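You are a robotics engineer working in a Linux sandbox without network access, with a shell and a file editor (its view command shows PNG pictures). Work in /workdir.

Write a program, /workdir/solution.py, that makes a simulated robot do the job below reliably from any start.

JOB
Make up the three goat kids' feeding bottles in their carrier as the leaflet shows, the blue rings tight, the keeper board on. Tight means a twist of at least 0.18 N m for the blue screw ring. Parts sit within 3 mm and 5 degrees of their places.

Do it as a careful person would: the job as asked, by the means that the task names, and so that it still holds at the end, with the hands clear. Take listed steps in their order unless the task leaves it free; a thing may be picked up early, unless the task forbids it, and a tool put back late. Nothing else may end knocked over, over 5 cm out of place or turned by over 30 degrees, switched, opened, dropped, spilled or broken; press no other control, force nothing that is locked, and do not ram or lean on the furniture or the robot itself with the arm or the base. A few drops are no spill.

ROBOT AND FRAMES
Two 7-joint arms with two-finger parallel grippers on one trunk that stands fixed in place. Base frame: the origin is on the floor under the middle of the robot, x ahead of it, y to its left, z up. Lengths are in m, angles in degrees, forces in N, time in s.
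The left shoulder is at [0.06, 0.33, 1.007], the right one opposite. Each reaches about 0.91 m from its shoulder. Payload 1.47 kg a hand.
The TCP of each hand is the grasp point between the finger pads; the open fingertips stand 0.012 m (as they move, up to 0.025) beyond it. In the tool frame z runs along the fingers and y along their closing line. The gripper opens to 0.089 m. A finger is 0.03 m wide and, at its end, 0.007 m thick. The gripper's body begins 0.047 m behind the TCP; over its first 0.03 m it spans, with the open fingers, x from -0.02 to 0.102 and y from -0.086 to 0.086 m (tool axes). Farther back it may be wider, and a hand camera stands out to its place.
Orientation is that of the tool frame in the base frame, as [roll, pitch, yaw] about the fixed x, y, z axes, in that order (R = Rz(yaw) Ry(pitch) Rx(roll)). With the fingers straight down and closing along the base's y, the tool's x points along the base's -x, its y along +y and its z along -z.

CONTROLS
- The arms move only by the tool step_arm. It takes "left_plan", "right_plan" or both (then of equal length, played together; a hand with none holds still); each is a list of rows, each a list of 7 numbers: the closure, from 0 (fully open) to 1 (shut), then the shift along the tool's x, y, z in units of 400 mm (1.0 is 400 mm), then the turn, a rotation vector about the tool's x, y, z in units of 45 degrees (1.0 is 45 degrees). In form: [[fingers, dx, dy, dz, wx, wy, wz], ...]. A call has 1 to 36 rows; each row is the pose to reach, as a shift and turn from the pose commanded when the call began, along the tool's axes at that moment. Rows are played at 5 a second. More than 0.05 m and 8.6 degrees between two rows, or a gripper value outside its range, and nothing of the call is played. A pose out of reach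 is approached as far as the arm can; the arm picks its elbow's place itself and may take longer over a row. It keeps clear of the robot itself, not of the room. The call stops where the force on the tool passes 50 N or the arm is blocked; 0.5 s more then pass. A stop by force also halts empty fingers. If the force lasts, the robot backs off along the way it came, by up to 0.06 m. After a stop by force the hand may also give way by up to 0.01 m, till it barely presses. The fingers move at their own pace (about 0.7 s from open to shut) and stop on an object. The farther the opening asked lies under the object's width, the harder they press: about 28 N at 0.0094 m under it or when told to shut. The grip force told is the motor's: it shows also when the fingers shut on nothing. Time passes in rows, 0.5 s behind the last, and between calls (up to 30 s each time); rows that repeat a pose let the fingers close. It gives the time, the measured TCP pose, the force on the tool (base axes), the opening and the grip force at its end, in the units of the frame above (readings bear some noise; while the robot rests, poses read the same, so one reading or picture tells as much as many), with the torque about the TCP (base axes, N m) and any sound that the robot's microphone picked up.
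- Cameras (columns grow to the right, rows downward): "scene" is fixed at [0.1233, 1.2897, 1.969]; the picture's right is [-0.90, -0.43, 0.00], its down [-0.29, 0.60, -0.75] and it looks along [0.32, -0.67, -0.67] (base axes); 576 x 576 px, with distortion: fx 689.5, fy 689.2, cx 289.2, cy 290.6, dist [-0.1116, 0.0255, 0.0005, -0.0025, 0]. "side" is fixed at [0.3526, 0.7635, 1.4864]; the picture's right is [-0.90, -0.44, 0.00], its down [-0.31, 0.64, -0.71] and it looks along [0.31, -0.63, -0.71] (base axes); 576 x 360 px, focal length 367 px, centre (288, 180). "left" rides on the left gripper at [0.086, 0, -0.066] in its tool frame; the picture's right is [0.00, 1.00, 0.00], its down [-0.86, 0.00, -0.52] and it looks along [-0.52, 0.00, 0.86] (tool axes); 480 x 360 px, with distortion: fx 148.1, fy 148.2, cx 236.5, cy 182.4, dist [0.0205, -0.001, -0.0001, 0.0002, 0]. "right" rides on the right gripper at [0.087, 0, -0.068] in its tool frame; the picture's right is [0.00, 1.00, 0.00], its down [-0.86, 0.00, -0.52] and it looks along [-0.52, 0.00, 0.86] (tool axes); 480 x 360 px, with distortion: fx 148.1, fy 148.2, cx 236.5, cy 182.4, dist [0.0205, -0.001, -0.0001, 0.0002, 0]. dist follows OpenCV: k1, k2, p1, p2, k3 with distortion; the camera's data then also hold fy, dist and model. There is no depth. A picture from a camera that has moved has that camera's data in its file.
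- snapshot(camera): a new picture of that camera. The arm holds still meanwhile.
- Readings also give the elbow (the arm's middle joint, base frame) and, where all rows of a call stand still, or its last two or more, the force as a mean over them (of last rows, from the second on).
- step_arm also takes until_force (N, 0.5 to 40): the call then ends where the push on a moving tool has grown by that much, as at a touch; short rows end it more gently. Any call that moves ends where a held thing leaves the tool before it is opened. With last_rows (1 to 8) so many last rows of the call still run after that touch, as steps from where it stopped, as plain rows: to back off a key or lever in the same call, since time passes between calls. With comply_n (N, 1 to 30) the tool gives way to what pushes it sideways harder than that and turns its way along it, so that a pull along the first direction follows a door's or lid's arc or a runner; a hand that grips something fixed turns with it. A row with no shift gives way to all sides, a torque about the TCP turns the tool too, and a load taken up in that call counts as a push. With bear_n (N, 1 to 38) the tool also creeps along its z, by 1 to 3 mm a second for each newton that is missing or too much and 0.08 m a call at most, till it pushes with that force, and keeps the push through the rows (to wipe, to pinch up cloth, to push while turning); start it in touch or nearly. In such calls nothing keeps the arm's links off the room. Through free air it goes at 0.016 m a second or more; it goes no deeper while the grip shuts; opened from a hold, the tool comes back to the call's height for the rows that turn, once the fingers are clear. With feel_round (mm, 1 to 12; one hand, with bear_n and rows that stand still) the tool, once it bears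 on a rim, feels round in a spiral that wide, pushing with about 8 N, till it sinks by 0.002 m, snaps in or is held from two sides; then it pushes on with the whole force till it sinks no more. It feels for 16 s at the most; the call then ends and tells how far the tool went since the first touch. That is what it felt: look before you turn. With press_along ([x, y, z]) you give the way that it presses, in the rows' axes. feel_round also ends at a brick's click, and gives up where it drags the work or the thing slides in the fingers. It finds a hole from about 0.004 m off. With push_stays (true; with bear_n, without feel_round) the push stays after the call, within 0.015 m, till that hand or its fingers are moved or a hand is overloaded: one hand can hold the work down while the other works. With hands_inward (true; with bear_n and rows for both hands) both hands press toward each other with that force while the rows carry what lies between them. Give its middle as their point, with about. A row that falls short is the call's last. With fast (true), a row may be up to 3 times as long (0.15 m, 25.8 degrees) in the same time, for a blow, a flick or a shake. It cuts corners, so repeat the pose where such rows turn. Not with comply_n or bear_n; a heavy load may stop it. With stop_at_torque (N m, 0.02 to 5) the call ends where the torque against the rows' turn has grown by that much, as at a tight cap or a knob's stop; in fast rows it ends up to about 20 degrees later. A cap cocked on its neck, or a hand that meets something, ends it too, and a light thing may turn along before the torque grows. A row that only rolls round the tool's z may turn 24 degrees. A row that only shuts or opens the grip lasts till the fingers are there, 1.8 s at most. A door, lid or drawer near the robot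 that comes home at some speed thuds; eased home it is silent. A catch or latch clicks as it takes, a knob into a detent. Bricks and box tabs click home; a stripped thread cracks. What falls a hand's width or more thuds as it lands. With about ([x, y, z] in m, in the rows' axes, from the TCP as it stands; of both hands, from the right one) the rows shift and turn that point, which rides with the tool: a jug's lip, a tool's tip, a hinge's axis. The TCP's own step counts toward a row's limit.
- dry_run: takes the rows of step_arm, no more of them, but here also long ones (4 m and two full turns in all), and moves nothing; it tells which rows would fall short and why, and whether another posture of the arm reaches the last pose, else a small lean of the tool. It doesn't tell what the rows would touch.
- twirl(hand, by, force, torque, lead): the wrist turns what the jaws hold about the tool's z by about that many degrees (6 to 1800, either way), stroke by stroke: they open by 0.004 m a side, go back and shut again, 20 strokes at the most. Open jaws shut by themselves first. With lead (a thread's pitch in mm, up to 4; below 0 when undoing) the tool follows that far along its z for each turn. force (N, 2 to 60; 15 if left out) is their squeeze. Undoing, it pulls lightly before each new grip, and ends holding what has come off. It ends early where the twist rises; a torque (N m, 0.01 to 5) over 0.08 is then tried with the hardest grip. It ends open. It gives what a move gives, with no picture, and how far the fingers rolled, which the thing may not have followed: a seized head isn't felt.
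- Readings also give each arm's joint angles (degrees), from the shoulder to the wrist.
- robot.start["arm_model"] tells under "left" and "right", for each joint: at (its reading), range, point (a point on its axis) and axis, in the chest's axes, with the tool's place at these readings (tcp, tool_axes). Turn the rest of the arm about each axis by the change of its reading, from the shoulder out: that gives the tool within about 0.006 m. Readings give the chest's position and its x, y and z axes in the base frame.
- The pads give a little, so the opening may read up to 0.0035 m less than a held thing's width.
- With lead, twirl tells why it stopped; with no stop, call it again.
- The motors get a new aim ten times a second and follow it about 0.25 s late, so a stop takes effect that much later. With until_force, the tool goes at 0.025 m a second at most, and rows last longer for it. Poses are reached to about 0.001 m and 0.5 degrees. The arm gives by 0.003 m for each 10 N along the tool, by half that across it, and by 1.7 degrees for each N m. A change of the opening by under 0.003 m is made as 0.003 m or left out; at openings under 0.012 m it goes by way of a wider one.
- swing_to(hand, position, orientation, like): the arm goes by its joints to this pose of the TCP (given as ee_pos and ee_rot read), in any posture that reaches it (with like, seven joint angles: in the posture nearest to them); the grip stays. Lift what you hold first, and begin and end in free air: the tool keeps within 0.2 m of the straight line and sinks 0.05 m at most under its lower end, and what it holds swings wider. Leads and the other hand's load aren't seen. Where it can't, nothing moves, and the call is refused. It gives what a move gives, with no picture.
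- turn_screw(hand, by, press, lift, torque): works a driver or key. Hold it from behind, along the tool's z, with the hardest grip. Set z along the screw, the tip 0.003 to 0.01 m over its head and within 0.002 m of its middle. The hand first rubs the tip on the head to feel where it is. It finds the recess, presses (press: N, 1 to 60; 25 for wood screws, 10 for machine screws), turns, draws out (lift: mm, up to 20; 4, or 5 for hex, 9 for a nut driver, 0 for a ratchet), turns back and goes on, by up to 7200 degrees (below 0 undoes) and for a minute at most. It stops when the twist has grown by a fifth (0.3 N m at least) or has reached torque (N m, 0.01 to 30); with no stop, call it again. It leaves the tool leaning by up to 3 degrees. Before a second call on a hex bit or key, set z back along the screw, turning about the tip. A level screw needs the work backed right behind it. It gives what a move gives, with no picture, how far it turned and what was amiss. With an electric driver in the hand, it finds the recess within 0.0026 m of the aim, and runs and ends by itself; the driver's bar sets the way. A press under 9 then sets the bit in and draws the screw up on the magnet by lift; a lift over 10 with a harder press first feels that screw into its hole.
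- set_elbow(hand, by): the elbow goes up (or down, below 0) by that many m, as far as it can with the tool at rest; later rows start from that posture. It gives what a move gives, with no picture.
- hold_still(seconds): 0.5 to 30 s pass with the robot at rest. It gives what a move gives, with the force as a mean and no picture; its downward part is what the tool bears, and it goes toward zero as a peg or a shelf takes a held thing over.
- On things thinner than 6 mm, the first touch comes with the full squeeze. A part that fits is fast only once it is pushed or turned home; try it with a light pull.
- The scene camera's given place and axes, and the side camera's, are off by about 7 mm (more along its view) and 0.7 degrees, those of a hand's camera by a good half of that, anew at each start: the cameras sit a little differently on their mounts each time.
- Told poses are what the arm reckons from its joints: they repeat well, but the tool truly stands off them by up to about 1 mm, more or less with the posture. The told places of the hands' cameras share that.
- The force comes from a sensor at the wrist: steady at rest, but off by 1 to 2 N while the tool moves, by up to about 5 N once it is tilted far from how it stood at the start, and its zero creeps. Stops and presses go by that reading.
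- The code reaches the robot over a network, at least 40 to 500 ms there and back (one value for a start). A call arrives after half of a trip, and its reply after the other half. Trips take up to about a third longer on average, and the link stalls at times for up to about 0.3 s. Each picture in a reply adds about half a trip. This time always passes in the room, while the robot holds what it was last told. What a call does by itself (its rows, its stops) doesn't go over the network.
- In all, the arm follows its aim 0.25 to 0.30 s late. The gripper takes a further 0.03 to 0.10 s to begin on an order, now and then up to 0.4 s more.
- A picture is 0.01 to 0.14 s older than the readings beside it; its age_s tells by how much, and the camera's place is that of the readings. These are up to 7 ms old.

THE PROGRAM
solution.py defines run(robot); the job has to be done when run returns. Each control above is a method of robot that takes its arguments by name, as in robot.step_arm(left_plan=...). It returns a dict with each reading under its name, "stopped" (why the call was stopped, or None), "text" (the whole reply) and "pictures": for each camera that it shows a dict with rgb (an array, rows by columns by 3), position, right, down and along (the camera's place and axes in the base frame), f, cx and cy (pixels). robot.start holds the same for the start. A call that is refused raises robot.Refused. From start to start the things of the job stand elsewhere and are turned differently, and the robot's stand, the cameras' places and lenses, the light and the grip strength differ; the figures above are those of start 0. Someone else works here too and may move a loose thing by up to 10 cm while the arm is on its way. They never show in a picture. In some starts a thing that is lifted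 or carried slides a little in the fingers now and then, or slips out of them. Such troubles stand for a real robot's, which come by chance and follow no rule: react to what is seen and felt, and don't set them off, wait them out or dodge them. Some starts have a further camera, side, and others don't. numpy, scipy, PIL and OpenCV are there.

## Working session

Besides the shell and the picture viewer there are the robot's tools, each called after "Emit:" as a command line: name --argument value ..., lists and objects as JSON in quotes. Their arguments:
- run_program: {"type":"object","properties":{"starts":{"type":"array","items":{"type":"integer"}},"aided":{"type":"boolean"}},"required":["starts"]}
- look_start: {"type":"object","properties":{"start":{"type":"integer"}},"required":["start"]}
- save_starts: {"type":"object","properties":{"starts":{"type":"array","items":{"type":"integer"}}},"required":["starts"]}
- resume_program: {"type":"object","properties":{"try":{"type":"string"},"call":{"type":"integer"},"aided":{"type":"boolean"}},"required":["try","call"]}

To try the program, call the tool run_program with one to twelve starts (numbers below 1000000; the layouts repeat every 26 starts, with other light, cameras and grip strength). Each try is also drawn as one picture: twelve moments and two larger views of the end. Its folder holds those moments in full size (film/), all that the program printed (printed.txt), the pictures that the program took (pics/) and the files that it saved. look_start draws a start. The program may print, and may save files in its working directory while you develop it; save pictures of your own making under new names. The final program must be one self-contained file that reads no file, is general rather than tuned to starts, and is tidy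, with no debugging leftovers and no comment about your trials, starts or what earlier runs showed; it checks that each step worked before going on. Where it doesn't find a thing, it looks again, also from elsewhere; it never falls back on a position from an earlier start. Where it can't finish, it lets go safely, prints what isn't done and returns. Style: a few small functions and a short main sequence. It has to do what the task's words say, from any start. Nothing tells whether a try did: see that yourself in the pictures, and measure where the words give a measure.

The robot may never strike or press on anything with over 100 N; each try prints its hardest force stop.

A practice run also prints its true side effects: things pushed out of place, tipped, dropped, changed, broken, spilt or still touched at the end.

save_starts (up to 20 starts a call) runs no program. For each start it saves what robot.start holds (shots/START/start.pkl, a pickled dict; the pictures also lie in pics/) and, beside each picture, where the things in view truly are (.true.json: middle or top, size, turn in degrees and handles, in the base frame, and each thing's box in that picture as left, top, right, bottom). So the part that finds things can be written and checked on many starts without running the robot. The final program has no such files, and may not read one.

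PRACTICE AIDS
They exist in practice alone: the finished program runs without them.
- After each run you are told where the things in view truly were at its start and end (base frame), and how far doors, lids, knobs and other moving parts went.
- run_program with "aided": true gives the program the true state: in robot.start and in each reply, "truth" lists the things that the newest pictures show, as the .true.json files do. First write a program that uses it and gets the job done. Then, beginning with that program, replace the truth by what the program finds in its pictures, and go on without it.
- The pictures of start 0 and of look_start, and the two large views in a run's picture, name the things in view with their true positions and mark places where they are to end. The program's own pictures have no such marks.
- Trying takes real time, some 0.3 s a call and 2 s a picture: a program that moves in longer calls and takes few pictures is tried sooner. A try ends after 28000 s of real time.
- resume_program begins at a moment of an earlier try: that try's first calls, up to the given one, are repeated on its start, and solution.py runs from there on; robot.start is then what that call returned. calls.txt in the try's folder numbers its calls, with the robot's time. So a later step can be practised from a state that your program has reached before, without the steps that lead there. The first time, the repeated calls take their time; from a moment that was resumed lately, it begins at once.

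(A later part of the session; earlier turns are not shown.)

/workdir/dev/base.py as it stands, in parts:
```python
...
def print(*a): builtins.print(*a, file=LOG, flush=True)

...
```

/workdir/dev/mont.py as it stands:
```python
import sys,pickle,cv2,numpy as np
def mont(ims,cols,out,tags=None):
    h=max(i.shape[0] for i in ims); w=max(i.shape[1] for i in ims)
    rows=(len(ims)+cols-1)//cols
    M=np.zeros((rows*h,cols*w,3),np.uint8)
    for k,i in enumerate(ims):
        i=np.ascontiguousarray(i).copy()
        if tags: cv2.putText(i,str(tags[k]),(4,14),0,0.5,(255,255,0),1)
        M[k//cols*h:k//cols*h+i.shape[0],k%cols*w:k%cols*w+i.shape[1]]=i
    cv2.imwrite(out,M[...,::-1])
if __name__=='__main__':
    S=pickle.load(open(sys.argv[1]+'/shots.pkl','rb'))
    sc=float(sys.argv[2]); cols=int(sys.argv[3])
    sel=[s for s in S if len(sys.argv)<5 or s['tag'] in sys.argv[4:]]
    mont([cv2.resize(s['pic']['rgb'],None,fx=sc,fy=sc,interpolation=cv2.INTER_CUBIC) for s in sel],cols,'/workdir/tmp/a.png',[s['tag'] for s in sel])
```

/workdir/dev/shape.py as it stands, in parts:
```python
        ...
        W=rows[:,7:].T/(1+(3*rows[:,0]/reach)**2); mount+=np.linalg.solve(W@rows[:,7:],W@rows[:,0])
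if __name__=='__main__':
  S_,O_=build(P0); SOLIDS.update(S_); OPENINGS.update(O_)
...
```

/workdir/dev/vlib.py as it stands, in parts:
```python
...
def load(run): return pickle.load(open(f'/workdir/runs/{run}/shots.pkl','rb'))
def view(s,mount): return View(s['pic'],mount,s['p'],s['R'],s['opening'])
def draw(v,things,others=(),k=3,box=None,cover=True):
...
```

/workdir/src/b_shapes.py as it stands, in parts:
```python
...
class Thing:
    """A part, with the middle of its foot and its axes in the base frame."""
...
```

```bash
cd /workdir && dev/mk h && cat dev/lg && cat dev/vlib.py && ls runs | tail -5
```

```text
910 solution.py
#!/bin/bash
sed -E 's/ q \[[^]]*\]//; s/stopped in row ([0-9]+).*force on the tool changed.*/touch/' "$@" | cut -c1-${W:-200}
import pickle, sys, time, glob
sys.path.insert(0,'/workdir/dev')
from mont import mont
exec(''.join(open(f).read() for f in sorted(glob.glob('/workdir/src/[a-f]_*.py'))))
KIND={'carrier':'carrier','feeding':'bottle','valve':'valve','teat':'teat','ring':'ring','keeper':'board'}
HALF={'carrier':.0675,'bottle':.059,'valve':.0114,'teat':.024,'ring':.011,'board':.006}
def kind_of(t): return next(v for k,v in KIND.items() if k in t['name'])
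def from_truth(t):
    k=kind_of(t); T=Thing(k,np.subtract(t['centre'],[0,0,HALF[k]]),t['yaw']); T.tilt0=t['tilt']
    if abs(T.p[2]-TABLE)<.0012: T.p[2]=TABLE
    T.p0=T.p.copy(); T.yaw0=t['yaw']; return T
def load(run): return pickle.load(open(f'/workdir/runs/{run}/shots.pkl','rb'))
def view(s,mount): return View(s['pic'],mount,s['p'],s['R'],s['opening'])
def draw(v,things,others=(),k=3,box=None,cover=True):
    im=cv2.resize(v.picture['rgb'],None,fx=k,fy=k,interpolation=cv2.INTER_CUBIC)
    if cover:
        c=cv2.resize((v.cover([])>8).astype(np.uint8),None,fx=k,fy=k,interpolation=cv2.INTER_NEAREST)
        im[(cv2.dilate(c,np.ones((3,3)))-c)>0]=(255,0,255)
    for t in things:
        places,normals=outlines(v,t,v.cover([u for u in (*things,*others) if u is not t]))
        if len(places):
            o=edge_offsets(v,places,normals,t.kind,2); px=v.project(places)
            for p,d in zip(px,o):
                cv2.circle(im,tuple(np.int32((p+.5)*k-.5)),1,(0,255,0) if abs(d)<1 else (255,255,0) if np.isfinite(d) else (255,0,0),-1)
    if box is not None: x,y,w,h=box; im=im[max(0,y*k):(y+h)*k,max(0,x*k):(x+w)*k]
    return im
np.set_printoptions(suppress=True,linewidth=160)
def parts(s): return [t for t in s['truth'] if any(k in t['name'] for k in KIND) and 'leaflet' not in t['name']]
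013_start15
013_start19
013_start22
013_start24
013_start3
```

Emit:
run_program --starts '[0,9,1,16]' --aided true

```text
start 0: the program ran to its end; ended at 270 s after 180 calls; force stops 0; side effects: pw teat is still touched; picture: runs/014_start0/film.png
truly, at the start (base frame, m): wooden bottle carrier middle [0.729, 0.137, 0.807], turned -87.0 degrees; square feeding bottle middle [0.555, 0.38, 0.799], turned -103.0 degrees; yellow flow valve middle [0.568, -0.014, 0.751], turned -116.0 degrees; red rubber teat middle [0.714, -0.063, 0.764], turned -65.0 degrees; square feeding bottle middle [0.565, 0.515, 0.799], turned -71.0 degrees; yellow flow valve middle [0.605, -0.1, 0.751], turned -87.0 degrees; red rubber teat middle [0.728, -0.139, 0.764], turned -98.0 degrees; square feeding bottle middle [0.718, 0.391, 0.799], turned -105.0 degrees; yellow flow valve middle [0.619, -0.166, 0.751], turned -71.0 degrees; red rubber teat middle [0.695, -0.215, 0.764], turned -81.0 degrees; dark keeper board middle [0.592, 0.185, 0.746], turned -101.0 degrees; blue screw ring middle [0.844, -0.05, 0.751], turned 24.0 degrees; blue screw ring middle [0.776, -0.054, 0.751], turned -4.0 degrees; blue screw ring middle [0.795, -0.155, 0.751], turned -22.0 degrees
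truly, at the end (base frame, m): wooden bottle carrier middle [0.729, 0.137, 0.807], turned -87.0 degrees; square feeding bottle middle [0.725, 0.22, 0.814], turned -88.0 degrees; yellow flow valve middle [0.732, 0.053, 0.876], turned -104.0 degrees; red rubber teat middle [0.732, 0.052, 0.899], turned -96.0 degrees; square feeding bottle middle [0.732, 0.053, 0.814], turned -87.0 degrees; yellow flow valve middle [0.729, 0.137, 0.876], turned -64.0 degrees; red rubber teat middle [0.729, 0.137, 0.899], turned -79.0 degrees; square feeding bottle middle [0.729, 0.136, 0.814], turned -89.0 degrees; yellow flow valve middle [0.725, 0.22, 0.876], turned -39.0 degrees; red rubber teat middle [0.695, -0.215, 0.764], turned -81.0 degrees; dark keeper board middle [0.592, 0.185, 0.746], turned -101.0 degrees; blue screw ring middle [0.844, -0.05, 0.751], turned 24.0 degrees; blue screw ring middle [0.776, -0.054, 0.751], turned -4.0 degrees; blue screw ring middle [0.795, -0.155, 0.751], turned -22.0 degrees; bottle leaflet middle [0.928, 0.216, 0.873], turned -94.0 degrees
Not done: a teat does not go home

start 9: the program ran to its end; ended at 806 s after 455 calls; force stops 0; side effects: none; picture: runs/014_start9/film.png
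truly, at the start (base frame, m): wooden bottle carrier middle [0.73, 0.18, 0.807], turned -82.0 degrees; square feeding bottle middle [0.588, 0.381, 0.799], turned -75.0 degrees; yellow flow valve middle [0.605, -0.044, 0.751], turned -83.0 degrees; red rubber teat middle [0.706, -0.076, 0.764], turned -113.0 degrees; square feeding bottle middle [0.583, 0.481, 0.799], turned -98.0 degrees; yellow flow valve middle [0.543, -0.15, 0.751], turned -89.0 degrees; red rubber teat middle [0.719, -0.148, 0.764], turned -94.0 degrees; square feeding bottle middle [0.693, 0.405, 0.799], turned -59.0 degrees; yellow flow valve middle [0.67, -0.237, 0.751], turned -75.0 degrees; red rubber teat middle [0.646, -0.116, 0.764], turned -96.0 degrees; dark keeper board middle [0.614, 0.187, 0.746], turned -91.0 degrees; blue screw ring middle [0.768, -0.037, 0.751], turned -3.0 degrees; blue screw ring middle [0.793, -0.123, 0.751], turned 27.0 degrees; blue screw ring middle [0.795, -0.212, 0.751], turned 28.0 degrees
truly, at the end (base frame, m): wooden bottle carrier middle [0.73, 0.18, 0.807], turned -83.0 degrees; square feeding bottle middle [0.74, 0.097, 0.814], turned -85.0 degrees; yellow flow valve middle [0.731, 0.179, 0.876], turned -64.0 degrees; red rubber teat middle [0.731, 0.18, 0.899], turned -98.0 degrees; square feeding bottle middle [0.73, 0.18, 0.814], turned -85.0 degrees; yellow flow valve middle [0.74, 0.096, 0.876], turned -72.0 degrees; red rubber teat middle [0.72, 0.264, 0.899], turned -66.0 degrees; square feeding bottle middle [0.72, 0.263, 0.814], turned 5.0 degrees; yellow flow valve middle [0.72, 0.264, 0.876], turned -39.0 degrees; red rubber teat middle [0.741, 0.096, 0.899], turned -88.0 degrees; dark keeper board middle [0.731, 0.179, 0.862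], turned -83.0 degrees; blue screw ring middle [0.74, 0.097, 0.87], turned -7.0 degrees; blue screw ring middle [0.73, 0.18, 0.87], turned 58.0 degrees; blue screw ring middle [0.72, 0.263, 0.87], turned 40.0 degrees

start 1: the program ran to its end; ended at 274 s after 186 calls; force stops 0; side effects: none; picture: runs/014_start1/film.png
truly, at the start (base frame, m): wooden bottle carrier middle [0.75, 0.152, 0.807], turned -97.0 degrees; square feeding bottle middle [0.625, 0.331, 0.799], turned -77.0 degrees; yellow flow valve middle [0.652, -0.133, 0.751], turned -82.0 degrees; red rubber teat middle [0.668, -0.068, 0.764], turned -86.0 degrees; square feeding bottle middle [0.661, 0.528, 0.799], turned -60.0 degrees; yellow flow valve middle [0.582, -0.092, 0.751], turned -123.0 degrees; red rubber teat middle [0.739, -0.176, 0.764], turned -96.0 degrees; square feeding bottle middle [0.746, 0.366, 0.799], turned -94.0 degrees; yellow flow valve middle [0.586, -0.217, 0.751], turned -80.0 degrees; red rubber teat middle [0.655, -0.191, 0.764], turned -92.0 degrees; dark keeper board middle [0.571, 0.125, 0.746], turned -83.0 degrees; blue screw ring middle [0.764, -0.061, 0.751], turned 30.0 degrees; blue screw ring middle [0.866, -0.152, 0.751], turned 3.0 degrees; blue screw ring middle [0.741, -0.251, 0.751], turned -7.0 degrees
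truly, at the end (base frame, m): wooden bottle carrier middle [0.75, 0.152, 0.807], turned -97.0 degrees; square feeding bottle middle [0.739, 0.069, 0.814], turned -97.0 degrees; yellow flow valve middle [0.75, 0.151, 0.876], turned -60.0 degrees; red rubber teat middle [0.74, 0.069, 0.899], turned -74.0 degrees; square feeding bottle middle [0.75, 0.151, 0.814], turned -98.0 degrees; yellow flow valve middle [0.74, 0.069, 0.876], turned -106.0 degrees; red rubber teat middle [0.676, -0.124, 0.764], turned -95.0 degrees; square feeding bottle middle [0.76, 0.236, 0.814], turned -97.0 degrees; yellow flow valve middle [0.76, 0.236, 0.876], turned -42.0 degrees; red rubber teat middle [0.75, 0.151, 0.899], turned -66.0 degrees; dark keeper board middle [0.571, 0.125, 0.746], turned -83.0 degrees; blue screw ring middle [0.764, -0.061, 0.751], turned 30.0 degrees; blue screw ring middle [0.866, -0.152, 0.751], turned 3.0 degrees; blue screw ring middle [0.741, -0.251, 0.751], turned -7.0 degrees; bottle leaflet middle [1.03, 0.15, 0.873], turned -97.0 degrees
Not done: the left arm stopped: stopped in row 2 (left hand): the held thing left the tool; the commanded pose is now the measured one

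start 16: the program ran to its end; ended at 128 s after 70 calls; force stops 0; side effects: pw bottle is still touched; picture: runs/014_start16/film.png
truly, at the start (base frame, m): wooden bottle carrier middle [0.689, 0.142, 0.807], turned -88.0 degrees; square feeding bottle middle [0.597, 0.407, 0.799], turned -78.0 degrees; yellow flow valve middle [0.56, -0.063, 0.751], turned -114.0 degrees; red rubber teat middle [0.666, -0.069, 0.764], turned -71.0 degrees; square feeding bottle middle [0.6, 0.493, 0.799], turned -89.0 degrees; yellow flow valve middle [0.548, -0.133, 0.751], turned -96.0 degrees; red rubber teat middle [0.695, -0.141, 0.764], turned -105.0 degrees; square feeding bottle middle [0.68, 0.397, 0.799], turned -111.0 degrees; yellow flow valve middle [0.63, -0.254, 0.751], turned -106.0 degrees; red rubber teat middle [0.704, -0.214, 0.764], turned -90.0 degrees; dark keeper board middle [0.583, 0.124, 0.746], turned -86.0 degrees; blue screw ring middle [0.79, 0.01, 0.751], turned -7.0 degrees; blue screw ring middle [0.753, -0.061, 0.751], turned -17.0 degrees; blue screw ring middle [0.783, -0.227, 0.751], turned -5.0 degrees
truly, at the end (base frame, m): wooden bottle carrier middle [0.689, 0.142, 0.807], turned -88.0 degrees; square feeding bottle middle [0.692, 0.058, 0.814], turned -88.0 degrees; yellow flow valve middle [0.56, -0.063, 0.751], turned -114.0 degrees; red rubber teat middle [0.666, -0.069, 0.764], turned -71.0 degrees; square feeding bottle middle [0.6, 0.493, 0.799], turned -89.0 degrees; yellow flow valve middle [0.548, -0.133, 0.751], turned -96.0 degrees; red rubber teat middle [0.695, -0.141, 0.764], turned -105.0 degrees; square feeding bottle middle [0.68, 0.397, 0.799], turned -111.0 degrees; yellow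 flow valve middle [0.63, -0.254, 0.751], turned -106.0 degrees; red rubber teat middle [0.704, -0.214, 0.764], turned -90.0 degrees; dark keeper board middle [0.583, 0.124, 0.746], turned -86.0 degrees; blue screw ring middle [0.778, 0.499, 0.751], turned 51.0 degrees; blue screw ring middle [0.753, -0.061, 0.751], turned -17.0 degrees; blue screw ring middle [0.783, -0.227, 0.751], turned -5.0 degrees; bottle leaflet middle [0.954, 0.141, 0.873], turned -87.0 degrees
Not done: a bottle does not go home
```

```bash
cd /workdir && grep -v twist runs/014_start9/log.txt | cut -c1-220; grep twist runs/014_start9/log.txt | head -24
```

```text
  41.2 survey ['c0.95', 'b0.99', 'r0.96', 'r0.98', 'r0.96', 'v1.00', 'v0.99', 'v0.95', 't0.92', 't0.97', 't0.92', 'l0.91', 'b0.98', 'b0.97', 'b0.94'] mounts [('[-4.6 1.5 1.6]', [0.41, 0.01, -0.13]), ('[-0.3 -1.2 5.6]', [
  63.5 take #11 left True bottle [0.587 0.381 0.76 ] h-34 l15 open 0.0352 q[-34,11,26,122,10,37,-50] s0.97/155
  67.2  aim #12 held bottle e[0.9 -0.7 2.6] tilt0 y-0.5 s0.97/155 | target carrier e[0.8 0.0 0.5] tilt0 y-0.6 s0.98/259 | MISS [-0.0 0.7]
  78.6   lower short 2.9 lat [-0.2 -0.1] f [0.4 0.  0.7] stop True q[-1,47,28,71,-17,51,-16] call 35
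  81.3 DONE #13 bottle e[0.3 0.3 0.0] tilt0 y-0.9 s0.94/98 [0.74, 0.097, 0.814] call 38
  97.4 take #15 left True bottle [0.582 0.481 0.76 ] h-4 l15 open 0.0352 q[-34,11,17,122,4,33,-24] s0.92/172
 101.2  aim #16 held bottle e[-0.3 -0.2 0.0] tilt0 y-0.1 s0.92/172 | target carrier e[0.6 0.4 0.5] tilt0 y-0.5 s0.97/281 | MISS [0.8 0.6]
 115.0   lower short 0.1 lat [1.0 -0.4] f [-0.1 -0.1  0.1] stop True q[-3,40,25,81,-30,52,42] call 56
 117.8 DONE #17 bottle e[-0.2 -0.3 0.0] tilt0 y-1.1 s0.95/111 [0.731, 0.18, 0.814] call 59
 130.3 take #19 left True bottle [0.693 0.405 0.76 ] h-3 l15 open 0.0352 q[-34,30,30,99,-17,41,0] s0.98/156
 134.1  aim #20 held bottle e[0.2 -0.3 -0.2] tilt0 y-0.4 s0.98/156 | target carrier e[0.7 0.8 0.5] tilt0 y-0.3 s0.99/153 | MISS [0.5 1.2]
 147.9   lower short 0.1 lat [0.5 -0.5] f [ 0.  -0.2  0.1] stop True q[-3,41,19,76,-30,64,89] call 75
 150.6 DONE #21 bottle e[-0.1 -0.0 0.0] tilt0 y-0.3 s0.95/101 [0.72, 0.264, 0.814] call 78
 163.5 take #23 left True valve [ 0.543 -0.149  0.76 ] h-45 l15 open 0.0136 q[14,51,40,87,-44,42,25] s1.00/33
 167.2  aim #24 held valve e[-0.5 -0.1 0.2] tilt0 s1.00/33 | target bottle e[0.2 -0.0 0.0] tilt0 y-0.2 s0.99/133 | MISS [0.7 0.1]
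 172.6   lower short 0.0 lat [-0.4 0.4] f [ 0.1 -0.2  0.5] stop True q[-5,48,39,70,-34,57,16] call 90
 175.4 DONE #25 valve e[0.2 -0.2 0.4] tilt0 s1.00/38 [0.74, 0.098, 0.876] call 93
 186.4 take #27 left True valve [ 0.605 -0.043  0.76 ] h-34 l15 open 0.014 q[3,47,39,93,-43,39,26] s1.00/33
 189.8  aim #28 held valve e[-0.5 0.1 -0.6] tilt0 s1.00/33 | target bottle e[-0.6 -0.4 0.0] tilt0 y-0.5 s0.98/124 | MISS [-0.1 -0.5]
 196.9   lower short -0.0 lat [0.7 -0.5] f [-0.1  0.   0.6] stop True q[-14,41,37,81,-31,52,17] call 106
 200.2 DONE #29 valve e[0.1 -0.4 0.4] tilt0 s1.00/37 [0.731, 0.18, 0.876] call 109
 213.9 take #31 left True valve [ 0.67  -0.237  0.76 ] h-43 l30 open 0.014 q[30,76,35,42,-44,41,15] s1.00/35
 218.6  aim #32 held valve e[-0.3 -0.2 0.0] tilt0 s1.00/35 | target bottle e[-0.1 -0.1 0.0] tilt0 y-0.4 s0.98/111 | MISS [0.3 0.1]
 224.7   lower short -0.0 lat [0.4 -0.4] f [ 0.3 -0.2  0.4] stop True q[-26,27,33,108,-35,22,25] call 122
 227.4 DONE #33 valve e[0.1 0.1 0.4] tilt0 s1.00/28 [0.72, 0.264, 0.876] call 125
 243.2 take #35 left True teat [ 0.646 -0.116  0.759] h-37 l15 open 0.02 q[16,61,35,66,-40,49,18] s0.97/80
 246.5  aim #36 held teat e[0.0 0.1 -0.6] tilt0 s0.97/80 | target valve e[0.4 -0.5 0.4] tilt0 s1.00/54 | MISS [0.3 -0.6]
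 256.0   lower short -0.8 lat [-0.9 -0.4] f [0.2 0.2 0.3] stop True q[-4,48,38,70,-33,57,16] call 143
 258.7 DONE #37 teat e[-0.1 0.3 0.0] tilt0 s0.93/57 [0.74, 0.097, 0.899] call 146
 270.7 take #39 left True teat [ 0.706 -0.075  0.761] h-32 l15 open 0.0196 q[16,67,34,53,-38,54,15] s0.96/82
 274.4  aim #40 held teat e[-0.2 0.2 0.2] tilt0 s0.96/82 | target valve e[0.2 -0.3 0.4] tilt0 s1.00/45 | MISS [0.5 -0.5]
 281.0   lower short 8.9 lat [0.6 -0.2] f [ 0.1  0.  -0.4] stop True q[-14,40,37,81,-29,52,16] call 159
 283.1  aim #41 held teat e[-1.6 0.3 -2.8] tilt1 s0.96/82 | target valve e[-0.5 0.0 0.4] tilt0 s1.00/45 | MISS [1.1 -0.3]
 290.1   lower short -2.7 lat [0.5 -0.1] f [-0.1  0.1  0.7] stop True q[-13,42,36,79,-29,54,16] call 164
 292.9 DONE #42 teat e[0.2 -0.0 0.0] tilt0 s0.92/59 [0.732, 0.18, 0.899] call 167
 308.2 take #44 left True teat [ 0.719 -0.148  0.76 ] h-36 l30 open 0.0196 q[20,69,31,56,-44,34,20] s1.00/63
 312.7  aim #45 held teat e[0.4 -0.3 0.4] tilt0 s1.00/63 | target valve e[0.0 -0.3 0.4] tilt0 s1.00/41 | MISS [-0.4 -0.0]
 323.4   lower short -0.6 lat [0.5 0.0] f [ 0.  -0.3  0. ] stop True q[-25,27,32,108,-33,22,23] call 185
 326.2 DONE #46 teat e[0.6 0.3 0.0] tilt0 s0.87/45 [0.72, 0.264, 0.899] call 188
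 338.1 take #48 left True ring [ 0.769 -0.037  0.759] h-7 l25 open 0.0432 q[18,68,25,51,-43,45,42] s0.99/134
 341.4  aim #49 held ring e[0.4 -0.3 -0.2] tilt0 s0.99/134 | target bottle e[0.7 0.4 0.0] tilt0 y-0.1 s1.00/61 | MISS [0.3 0.7]
 350.1   lower short -0.4 lat [0.4 -0.6] f [0.3 0.2 0.5] stop True q[-9,42,36,86,-35,38,20] call 201
 443.7   screwed 689.4160474500774
 446.4 DONE #50 ring e[0.4 -0.2 0.0] tilt0 s1.00/46 [0.74, 0.097, 0.87] call 257
 463.0 take #52 right True ring [ 0.794 -0.122  0.761] h15 l15 open 0.0436 q[17,62,-3,55,3,48,-1] s0.99/140
 471.0   lower short -0.1 lat [0.4 -0.2] f [-0.1  0.4 -0.2] stop True q[23,50,-3,81,3,35,-2] call 269
 473.8 set_down right [ 0.719 -0.081  0.821]
 492.2 take #55 left True ring [ 0.72  -0.08   0.759] h-32 l20 open 0.0436 q[19,64,24,56,-29,44,12] s0.99/134
 495.9  aim #56 held ring e[0.0 -0.1 0.3] tilt0 s0.99/134 | target bottle e[-0.0 -0.2 0.0] tilt0 y0.4 s1.00/64 | MISS [-0.0 -0.1]
 504.4   lower short -0.2 lat [0.5 -0.1] f [ 0.1 -0.1  0.4] stop True q[-8,34,25,90,-21,39,12] call 286
 602.5   screwed 690.3213857306276
 605.2 DONE #57 ring e[-0.1 0.0 0.0] tilt0 s0.93/45 [0.73, 0.18, 0.87] call 344
 624.7 take #59 right True ring [ 0.796 -0.211  0.761] h9 l15 open 0.0436 q[13,57,-6,64,7,44,-3] s1.00/140
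 634.1   lower short -0.2 lat [-0.2 0.2] f [ 0.3  0.6 -0.3] stop True q[21,39,-4,100,6,26,-4] call 360
 636.9 set_down right [ 0.678 -0.141  0.821]
 657.5 take #62 left True ring [ 0.679 -0.139  0.761] h-37 l20 open 0.0436 q[28,62,16,58,-20,42,9] s1.00/134
 662.0  aim #63 held ring e[-0.4 -0.1 -0.1] tilt0 s1.00/134 | target bottle e[-0.5 0.1 0.0] tilt0 y0.2 s1.00/62 | MISS [-0.1 0.2]
 671.7   lower short -0.1 lat [0.1 -0.4] f [0.  0.  0.3] stop True q[-15,31,22,95,0,39,-34] call 380
 764.3   screwed 688.3202731090757
 767.0 DONE #64 ring e[-0.1 0.1 0.0] tilt0 s1.00/39 [0.72, 0.263, 0.87] call 433
 784.4 take #66 left True board [0.614 0.187 0.76 ] h-91 l15 open 0.0588 q[-6,33,18,106,9,40,-88] s0.98/384
 786.8  aim #67 held board e[-0.1 -0.2 -0.7] tilt0 y-0.0 s0.98/384 | target carrier e[0.4 -0.4 0.5] tilt0 y0.0 s0.92/53 | MISS [0.5 -0.2]
 798.6   lower short -0.4 lat [0.1 -0.1] f [-0.2  0.3  0.7] stop True q[-2,47,16,67,4,64,-76] call 451
 801.3 DONE #68 board e[-0.5 0.3 0.0] tilt0 y-0.1 s0.92/301 [0.731, 0.179, 0.862] call 454
 805.7 END cpu 25
 357.8     twist 0.010 h51 f [ 0.1  0.  -0.2] z 0.9012 open 0.0508
 371.2     twist 0.021 h51 f [ 0.1 -0.3 -0.2] z 0.9000 open 0.0508
 387.5     twist 0.010 h51 f [-0.1 -0.2 -0.2] z 0.8989 open 0.0512
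 399.8     twist -0.000 h51 f [-0.2 -0.3 -0.4] z 0.8976 open 0.0504
 414.8     twist -0.000 h51 f [-0.3 -0.3 -0.3] z 0.8977 open 0.0508
 429.3     twist -0.000 h51 f [-0.2 -0.1 -0.4] z 0.8972 open 0.0512
 434.4     twist -0.061 h19 f [-1.5 -0.2 -0.3] z 0.8971 open 0.0432
 436.7     twist 0.010 h17 f [-0.1  0.  -0.2] z 0.8970 open 0.0432
 439.1     twist 0.000 h15 f [-0.1 -0.2 -0.1] z 0.8971 open 0.0432
 441.4     twist 0.169 h13 f [-0.9  0.  -0.2] z 0.8971 open 0.0432
 443.7     twist 0.371 h12 f [ 0.  -0.2 -0.4] z 0.8971 open 0.0432
 514.2     twist 0.010 h58 f [-0.1 -0.2 -0.1] z 0.9011 open 0.0508
 529.0     twist 0.010 h57 f [ 0.  -0.1 -0.3] z 0.8998 open 0.0508
 545.2     twist 0.010 h57 f [ 0.  -0.1 -0.2] z 0.8995 open 0.0512
 560.5     twist 0.021 h57 f [ 0.  -0.3 -0.3] z 0.8976 open 0.0504
 572.2     twist 0.010 h57 f [-0.1 -0.2 -0.1] z 0.8965 open 0.0508
 587.9     twist 0.021 h57 f [ 0.1 -0.2 -0.2] z 0.8975 open 0.0512
 593.1     twist -0.163 h23 f [-0.5  0.6 -0.3] z 0.8975 open 0.0432
 595.4     twist 0.020 h22 f [-0.1  0.  -0.2] z 0.8974 open 0.0432
 597.8     twist -0.011 h20 f [-0.3  0.3 -0.2] z 0.8974 open 0.0432
 600.2     twist 0.180 h18 f [-0.2 -0.1 -0.4] z 0.8973 open 0.0432
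 602.5     twist 0.392 h16 f [ 0.7 -0.4 -0.1] z 0.8974 open 0.0436
 683.4     twist 0.020 h64 f [-0.2 -0.2 -0.3] z 0.9011 open 0.0504
 696.0     twist 0.020 h64 f [-0.3 -0.2 -0.1] z 0.9001 open 0.0508
```

```bash
cd /workdir && tail -n 16 runs/014_start0/log.txt | cut -c1-220; echo; tail -n 12 runs/014_start1/log.txt | cut -c1-220; echo; cat runs/014_start16/log.txt | cut -c1-220
```

```text
 217.0 take #35 left True teat [ 0.714 -0.063  0.759] h9 l20 open 0.02 q[32,63,5,54,-24,51,56] s0.94/68
 219.6  aim #36 held teat e[1.0 -0.1 0.3] tilt0 s0.94/68 | target valve e[0.9 0.0 0.4] tilt0 s1.00/49 | MISS [-0.2 0.1]
 224.7   lower short -0.5 lat [0.1 -0.7] f [ 0.1 -0.7  0.4] stop True q[9,41,19,77,-18,44,10] call 146
 226.9 DONE #37 teat e[0.1 0.1 0.0] tilt0 s0.75/48 [0.732, 0.052, 0.899] call 149
 239.3 take #39 left True teat [ 0.728 -0.139  0.76 ] h-36 l30 open 0.02 q[26,66,16,56,-23,30,10] s0.98/55
 243.0  aim #40 held teat e[0.2 -0.7 -3.4] tilt0 s0.98/55 | target valve e[0.5 0.3 0.4] tilt0 s1.00/39 | MISS [0.3 1.0]
 251.8   lower short -4.3 lat [0.3 -0.5] f [-0.3 -0.2  2.4] stop False q[2,29,15,101,-17,20,12] call 167
 253.6    SLIP? #41 teat e[-0.1 0.3 -3.9] tilt0 s0.98/55 open 0.022
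 253.6  aim #41 held teat e[-0.1 0.3 -3.9] tilt0 s0.98/55 | target valve e[-0.0 -0.0 0.4] tilt0 s1.00/38 | MISS [0.1 -0.3]
 259.4   lower short -4.5 lat [-0.1 -0.4] f [ 0.4 -0.4  1.5] stop False q[2,29,15,102,-16,20,10] call 172
 261.2    SLIP? #42 teat e[0.4 -0.5 -3.7] tilt1 s0.98/55 open 0.022
 261.2  aim #42 held teat e[0.4 -0.5 -3.7] tilt1 s0.98/55 | target valve e[0.6 -0.3 0.4] tilt0 s1.00/38 | MISS [0.2 0.2]
 270.2   lower short -4.5 lat [0.1 0.3] f [ 0.2 -0.6  1.1] stop False q[0,29,17,101,-18,20,12] call 180
 270.2 TROUBLE in put_on a teat does not go home
 270.2 TROUBLE in fit_part a teat does not go home
 270.2 END cpu 21

 233.4    TEXT 163 stopped in row 1 (left hand): the held thing left the tool; the commanded pose is now the measured one
 234.4 take #39 left True teat [ 0.655 -0.191  0.76 ] h-41 l25 open 0.0196 q[33,62,14,61,-20,34,10] s0.97/71
 238.2  aim #40 held teat e[0.7 0.1 -0.6] tilt0 s0.97/71 | target valve e[0.2 0.3 0.4] tilt0 s1.00/42 | MISS [-0.4 0.1]
 244.1   lower short -0.4 lat [0.6 0.1] f [ 0.3 -0.2 -0.4] stop True q[7,34,9,89,-8,32,5] call 169
 246.7 DONE #41 teat e[0.4 -0.2 0.0] tilt0 s0.89/47 [0.75, 0.151, 0.899] call 172
 254.7 take #42 right False teat [ 0.674 -0.124  0.74 ] h13 l15 open 0.0348 q[17,43,-5,85,5,37,-3] s0.00/61
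 272.3    TEXT 185 stopped in row 1 (left hand): the held thing left the tool; the commanded pose is now the measured one
 273.8    TEXT 186 stopped in row 2 (left hand): the held thing left the tool; the commanded pose is now the measured one
 273.8 TROUBLE in try_to_take the left arm stopped: stopped in row 2 (left hand): the held thing left the tool; the commanded pose is now the measured one
 273.8 TROUBLE in fetch the left arm stopped: stopped in row 2 (left hand): the held thing left the tool; the commanded pose is now the measured one
 273.8 TROUBLE in fit_part the left arm stopped: stopped in row 2 (left hand): the held thing left the tool; the commanded pose is now the measured one
 273.8 END cpu 20

  36.1 survey ['c0.93', 'b0.98', 'r0.90', 'r0.96', 'r0.95', 'v0.96', 'v0.94', 'v0.97', 't0.90', 't0.94', 't0.85', 'l0.90', 'b0.94', 'b0.91', 'b0.86'] mounts [('[3.0 1.5 2.6]', [-0.17, 0.43, -0.25]), ('[0.9 -2.1 -3.0]', [
  59.6 take #11 left True ring [0.791 0.011 0.76 ] h-43 l20 open 0.0433 q[14,75,24,36,-18,54,-18] s0.99/136
  70.3   lower short 0.3 lat [0.3 -0.4] f [-0.2  0.5  0.2] stop True q[-21,54,10,75,-14,32,8] call 37
  72.6 set_down left [0.777 0.499 0.821]
  86.1 take #14 left True bottle [0.597 0.408 0.76 ] h-42 l15 open 0.0349 q[-46,16,35,118,5,40,-58] s0.94/157
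  89.7  aim #15 held bottle e[1.6 -0.7 4.2] tilt0 y-0.9 s0.94/157 | target carrier e[1.3 -0.3 0.5] tilt0 y-0.3 s1.00/214 | MISS [-0.3 0.4]
  99.1   lower short 4.3 lat [0.8 -1.2] f [-0.4 -0.4 -0.1] stop True q[-6,43,37,82,-22,48,-19] call 54
 101.3    SLIP? #16 bottle e[1.7 -1.1 4.2] tilt0 y-0.4 s0.94/157 open 0.0349
 101.3  aim #16 held bottle e[1.7 -1.1 4.2] tilt0 y-0.4 s0.94/157 | target carrier e[1.4 -0.5 0.5] tilt0 y-0.3 s0.98/222 | MISS [-0.3 0.6]
 113.6   lower short 4.2 lat [1.3 -0.8] f [-0.3 -0.3 -0.5] stop True q[-6,43,37,82,-21,48,-19] call 62
 115.8    SLIP? #17 bottle e[1.7 -0.6 4.8] tilt0 y0.0 s0.94/157 open 0.0349
 115.8  aim #17 held bottle e[1.7 -0.6 4.8] tilt0 y0.0 s0.94/157 | target carrier e[1.2 -0.5 0.5] tilt0 y-0.3 s0.98/217 | MISS [-0.5 0.1]
 128.2   lower short 4.3 lat [1.7 -0.7] f [-0.4 -0.6  0.2] stop True q[-6,43,37,83,-21,48,-19] call 70
 128.2 TROUBLE in put_on a bottle does not go home
 128.2 TROUBLE in fit_part a bottle does not go home
 128.2 END cpu 13
```

```bash
cd /workdir && cat > dev/show.py <<'EOF'
import sys; sys.path.insert(0,'/workdir/dev')
from vlib import *
def shots(run):
    f=open(f'/workdir/runs/{run}/shots.pkl','rb'); out={}
    while True:
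        try: s=pickle.load(f)
        except EOFError: return out
        s['pic']['rgb']=cv2.imdecode(s['pic']['rgb'],1); out[s['n']]=s
def things_of(s):
    ts=[]
    for k,p,R,h in s['things']:
        t=Thing(k,p); t.R=R; t.held=h; ts.append(t)
    return ts
if __name__=='__main__':
    run=sys.argv[1]; S=shots(run); ims=[]
    crop='c' in sys.argv[2]; ov='o' in sys.argv[2]
    for n in map(int,sys.argv[3:]):
        s=S[n]; v=view(s,s['mount']); ts=things_of(s)
        print(n,s['tag'],s['cam'],s['p'].round(4),s['opening'],'clock',s['clock'])
        im=draw(v,[t for t in ts if t.kind!='leaflet'] if ov else [],k=4 if crop else 2,box=(160,110,160,190) if crop else None,cover=False)
        im=np.ascontiguousarray(im); cv2.putText(im,str(n),(5,25),0,.8,(255,255,0),2); ims.append(im)
    cols=3 if crop else 2
    while len(ims)%cols and len(ims)>cols: ims.append(np.zeros_like(ims[0]))
    im=np.vstack([np.hstack(ims[i:i+cols]) for i in range(0,len(ims),cols)])
    cv2.imwrite('/workdir/tmp/show.png',im[...,::-1])
EOF
python3 dev/show.py 014_start16 co 14 15 16; sed -n 155,190p runs/014_start1/calls.txt | cut -c1-200; grep -n TEXT runs/014_start*/log.txt | cut -c1-200
```

```text
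14 fit_part/fetch/try_to_take left [0.5965 0.408  0.8699] 0.0504 clock 80.2
15 fit_part/put_on/aim left [0.6622 0.0942 1.0237] 0.0349 clock 89.7
16 fit_part/put_on/aim left [0.6612 0.0963 1.0187] 0.0349 clock 101.3
155 225.3 s step_arm
156 225.3 s snapshot
157 226.5 s step_arm
158 228.2 s step_arm
159 228.2 s snapshot
160 229.4 s step_arm
161 230.4 s step_arm
162 231.4 s step_arm
163 233.4 s step_arm
164 234.4 s step_arm
165 238.2 s step_arm
166 238.3 s snapshot
167 239.8 s step_arm
168 242.4 s step_arm
169 244.1 s step_arm
170 245.5 s step_arm
171 246.7 s step_arm
172 246.8 s snapshot
173 250.2 s step_arm
174 254.7 s step_arm
175 254.8 s snapshot
176 258.7 s step_arm
177 264.0 s step_arm
178 264.0 s snapshot
179 265.4 s step_arm
180 267.0 s step_arm
181 267.1 s snapshot
182 268.2 s step_arm
183 269.2 s step_arm
184 270.2 s step_arm
185 272.3 s step_arm
186 273.8 s step_arm
runs/014_start1/log.txt:30: 233.4    TEXT 163 stopped in row 1 (left hand): the held thing left the tool; the commanded pose is now the measured one
runs/014_start1/log.txt:36: 272.3    TEXT 185 stopped in row 1 (left hand): the held thing left the tool; the commanded pose is now the measured one
runs/014_start1/log.txt:37: 273.8    TEXT 186 stopped in row 2 (left hand): the held thing left the tool; the commanded pose is now the measured one
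```

View /workdir/tmp/show.png

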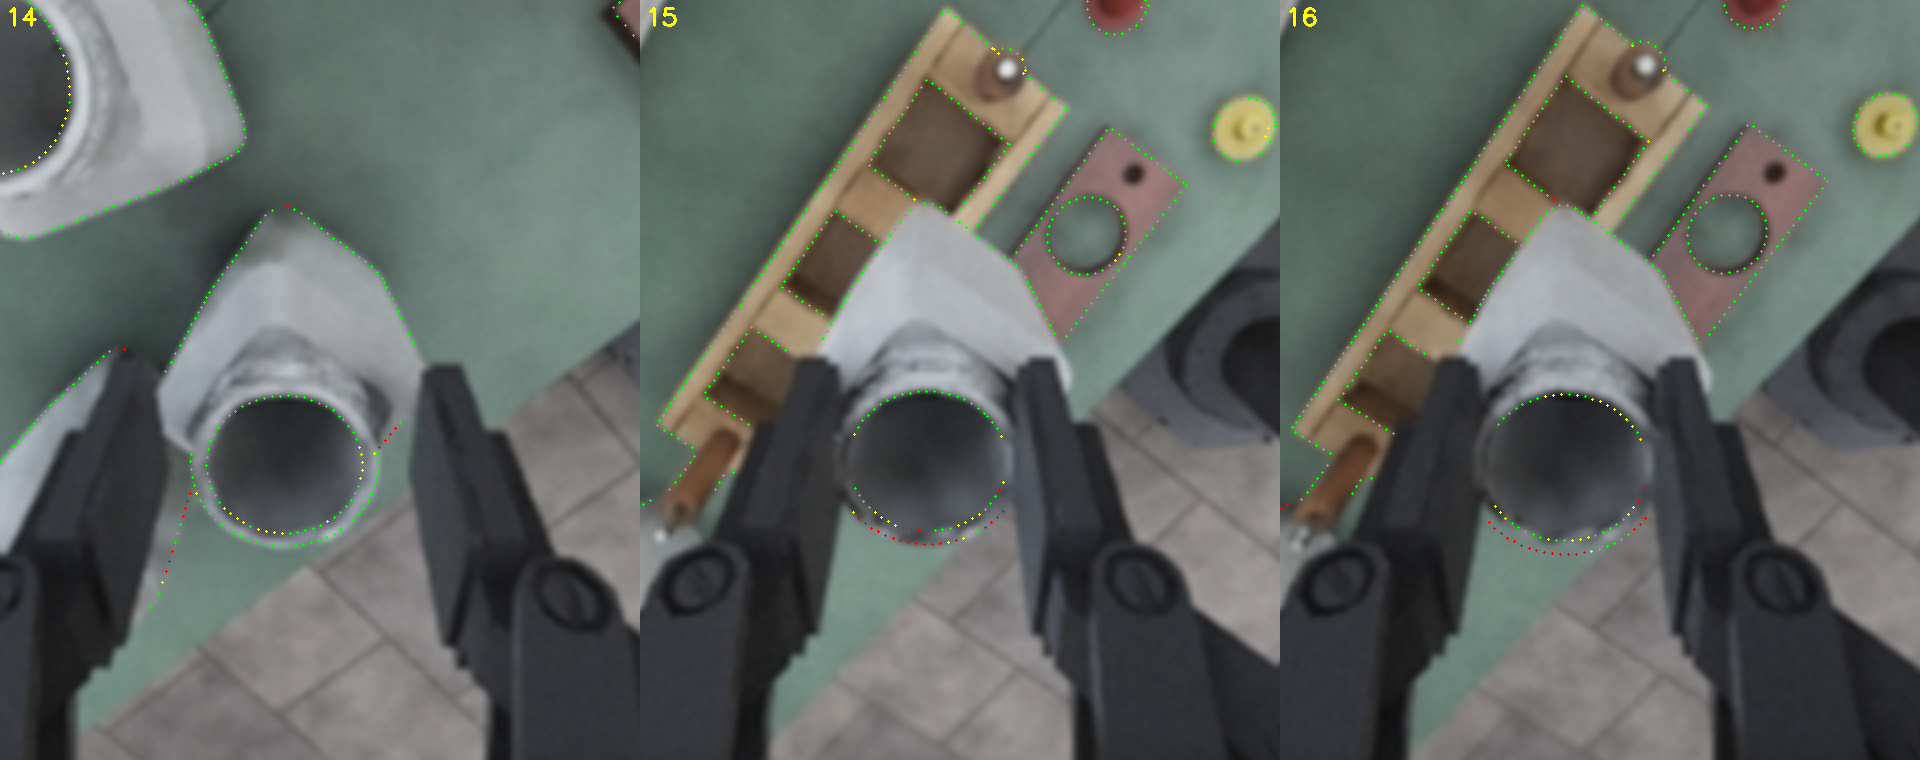

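```bash
cd /workdir && python3 dev/show.py 014_start1 c 39 40 41 42 43 44; cat dev/e3lib.py | head -60; grep -n "teat" dev/e*.py | cut -c1-220 | head -20
```

```text
39 fit_part/fetch/try_to_take left [ 0.6516 -0.1875  0.7759] 0.0352 clock 228.2
40 fit_part/put_on/aim left [0.702  0.1643 0.9767] 0.0196 clock 238.2
41 fit_part left [0.7449 0.1521 0.9544] 0.0283 clock 246.7
42 fit_part/fetch/try_to_take right [ 0.7376 -0.1764  0.8191] 0.0348 clock 254.7
43 fit_part/fetch/try_to_take left [ 0.6742 -0.1223  0.8196] 0.0352 clock 264.0
44 fit_part/fetch/try_to_take left [ 0.6746 -0.1239  0.7741] 0.0352 clock 267.0
SH = {'left': np.array([0.06, 0.33, 1.007]), 'right': np.array([0.06, -0.33, 1.007])}
UP = np.array([0, 0, 1.0])
def margin(side, p, R):
    P = p - 0.247*R[:, 2] - SH[side]; a = P @ R[:, 2]; b = np.linalg.norm(P - a*R[:, 2])
    return 0.649 - np.hypot(a, b - 0.076)
def radial(side, xy): return np.degrees(np.arctan2(xy[1]-SH[side][1], xy[0]-SH[side][0]))
def hv(h): return np.array([np.cos(np.radians(h)), np.sin(np.radians(h)), 0])
def grasp(xy, zlow, w, head, lean, back=0.005):
    p, R = tcp_for(xy, zlow, w, head, lean)
    return p + hv(head)*back*(lean > 5), R
def near(A, word, xy):
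    return min(things(snap(A, word), word), key=lambda u: np.linalg.norm(np.subtract(u['centre'][:2], xy[:2])))
def travel(A, p, R, z=0.99):
    way = [([*A.p[:2], max(z, A.p[2])], None), ([*p[:2], max(z, p[2])], R), (p, R)]
    A.take(A.robot.step_arm(**{A.side+'_plan': A.rows(way)}))
    A.go(p, R, hold=1)
def pick(A, word, xy, zlow, w, head, lean, squeeze=0, back=0.005, z=0.99):
    A.close = 1 - (w+0.016)/0.089
    for _ in range(2):
        p, R = grasp(xy, zlow, w, head, lean, back)
        travel(A, p + UP*0.045, R, z); z = 0
        t = near(A, word, xy); moved = np.linalg.norm(np.subtract(t['centre'][:2], xy[:2])); xy = t['centre']
        if moved < 0.003: break
        print('MOVED', word, moved)
    p, R = grasp(xy, zlow, w, head, lean, back)
    A.go(p, R, step=0.02, hold=1); A.go(p, R); A.grip(squeeze); A.say('grip '+word)
    off = A.R.T @ (np.array(xy) - A.p)
    A.go(p + UP*0.03, R, hold=1); t2 = near(A, word, xy); print('  inhand change', (A.R.T @ (np.array(t2['centre']) - A.p) - off).round(4), t2['tilt'], t2['yaw'], t['yaw'])
    return off, t
def put(A, word, off, c, head, lean, w, z=0.99, over=0.02, force=4):
    R = pose_R(head, lean); p = np.array(c) - R @ off
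    travel(A, p + UP*over, R, z)
    t = near(A, word, c); print('  above', np.subtract(t['centre'], c).round(4), t['tilt'], t['yaw'], 'margin %.3f' % margin(A.side, A.p, A.R))
    A.go(p - UP*0.008, R, until_force=force); A.say('  down'); print('  short by %.4f' % (A.p[2] - p[2]))
    if w is not None:
        A.grip(w + 0.008); A.go(A.p + UP*0.04, R, hold=1); t = near(A, word, c); print('  placed', t['centre'], np.subtract(t['centre'], c).round(4), t['tilt'], t['yaw'])
def park(A):
    travel(A, np.array([0.5, 0.42 if A.side == 'left' else -0.36, 1.0]), pose_R(0, 20), 0.95)
def carrier(A):
    t = things(snap(A, 'carrier'), 'carrier')[0]; print('carrier', t['centre'], t['yaw'])
    return [np.array(t['centre']) + hv(t['yaw'])*0.082*k for k in (1, 0, -1)], t['yaw'] + 90
SPEC = dict(valve=(0.7515, 0.014, 0, 0.751), teat=(0.746, 0.022, 0.019, 0.764), ring=(0.749, 0.044, 0, 0.751))
def fetch(L, Rt, word, xy, spot):
    zlow, w, sq, zc = SPEC[word]
    if margin('left', *grasp(xy, zlow, w, radial('left', xy), 20)) < 0.015:
        park(L)
        h = radial('right', xy)
        lean = next((t for t in (20, 25, 30, 35, 40, 45) if margin('right', *grasp(xy, zlow, w, h, t)) > 0.01), 45)
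        off, t = pick(Rt, word, xy, zlow, w, h, lean, sq, z=0.88)
        put(Rt, word, off, [*spot, zc], radial('right', spot), lean, w, z=0.87, over=0.01); park(Rt); xy = [*spot, zc]
    return pick(L, word, xy, zlow, w, radial('left', xy), 20, sq)
dev/e1.py:12:    for tag, p, h, t in [('small', [0.66, -0.13, 0.90], 20, 30), ('teat', [0.67, -0.20, 0.82], 10, 30), ('valve', [0.59, -0.16, 0.81], 10, 30), ('ring', [0.77, -0.16, 0.83], 10, 35), ('back', [0.55, -0.2, 0.
dev/e2.py:8:    jobs = [('valve', 0.756, 0.012, 0), ('teat', 0.775, 0.012, 0), ('ring', 0.752, 0.044, 15)] if right else [('feeding bottle', 0.848, 0.036, 0)]
dev/e3.py:42:SPEC = dict(valve=(0.7515, 0.014, 0, 0.751), teat=(0.746, 0.022, 0.019, 0.764), ring=(0.749, 0.044, 0, 0.751))
dev/e3.py:64:    for word, zc in (('valve', top + 0.0035), ('teat', top + 0.0263)):
dev/e3lib.py:42:SPEC = dict(valve=(0.7515, 0.014, 0, 0.751), teat=(0.746, 0.022, 0.019, 0.764), ring=(0.749, 0.044, 0, 0.751))
dev/e6.py:45:    for word, zc, over in (('valve', 0.8762, 0.015), ('teat', 0.899, 0.02), ('ring', 0.876, 0.06)):
```

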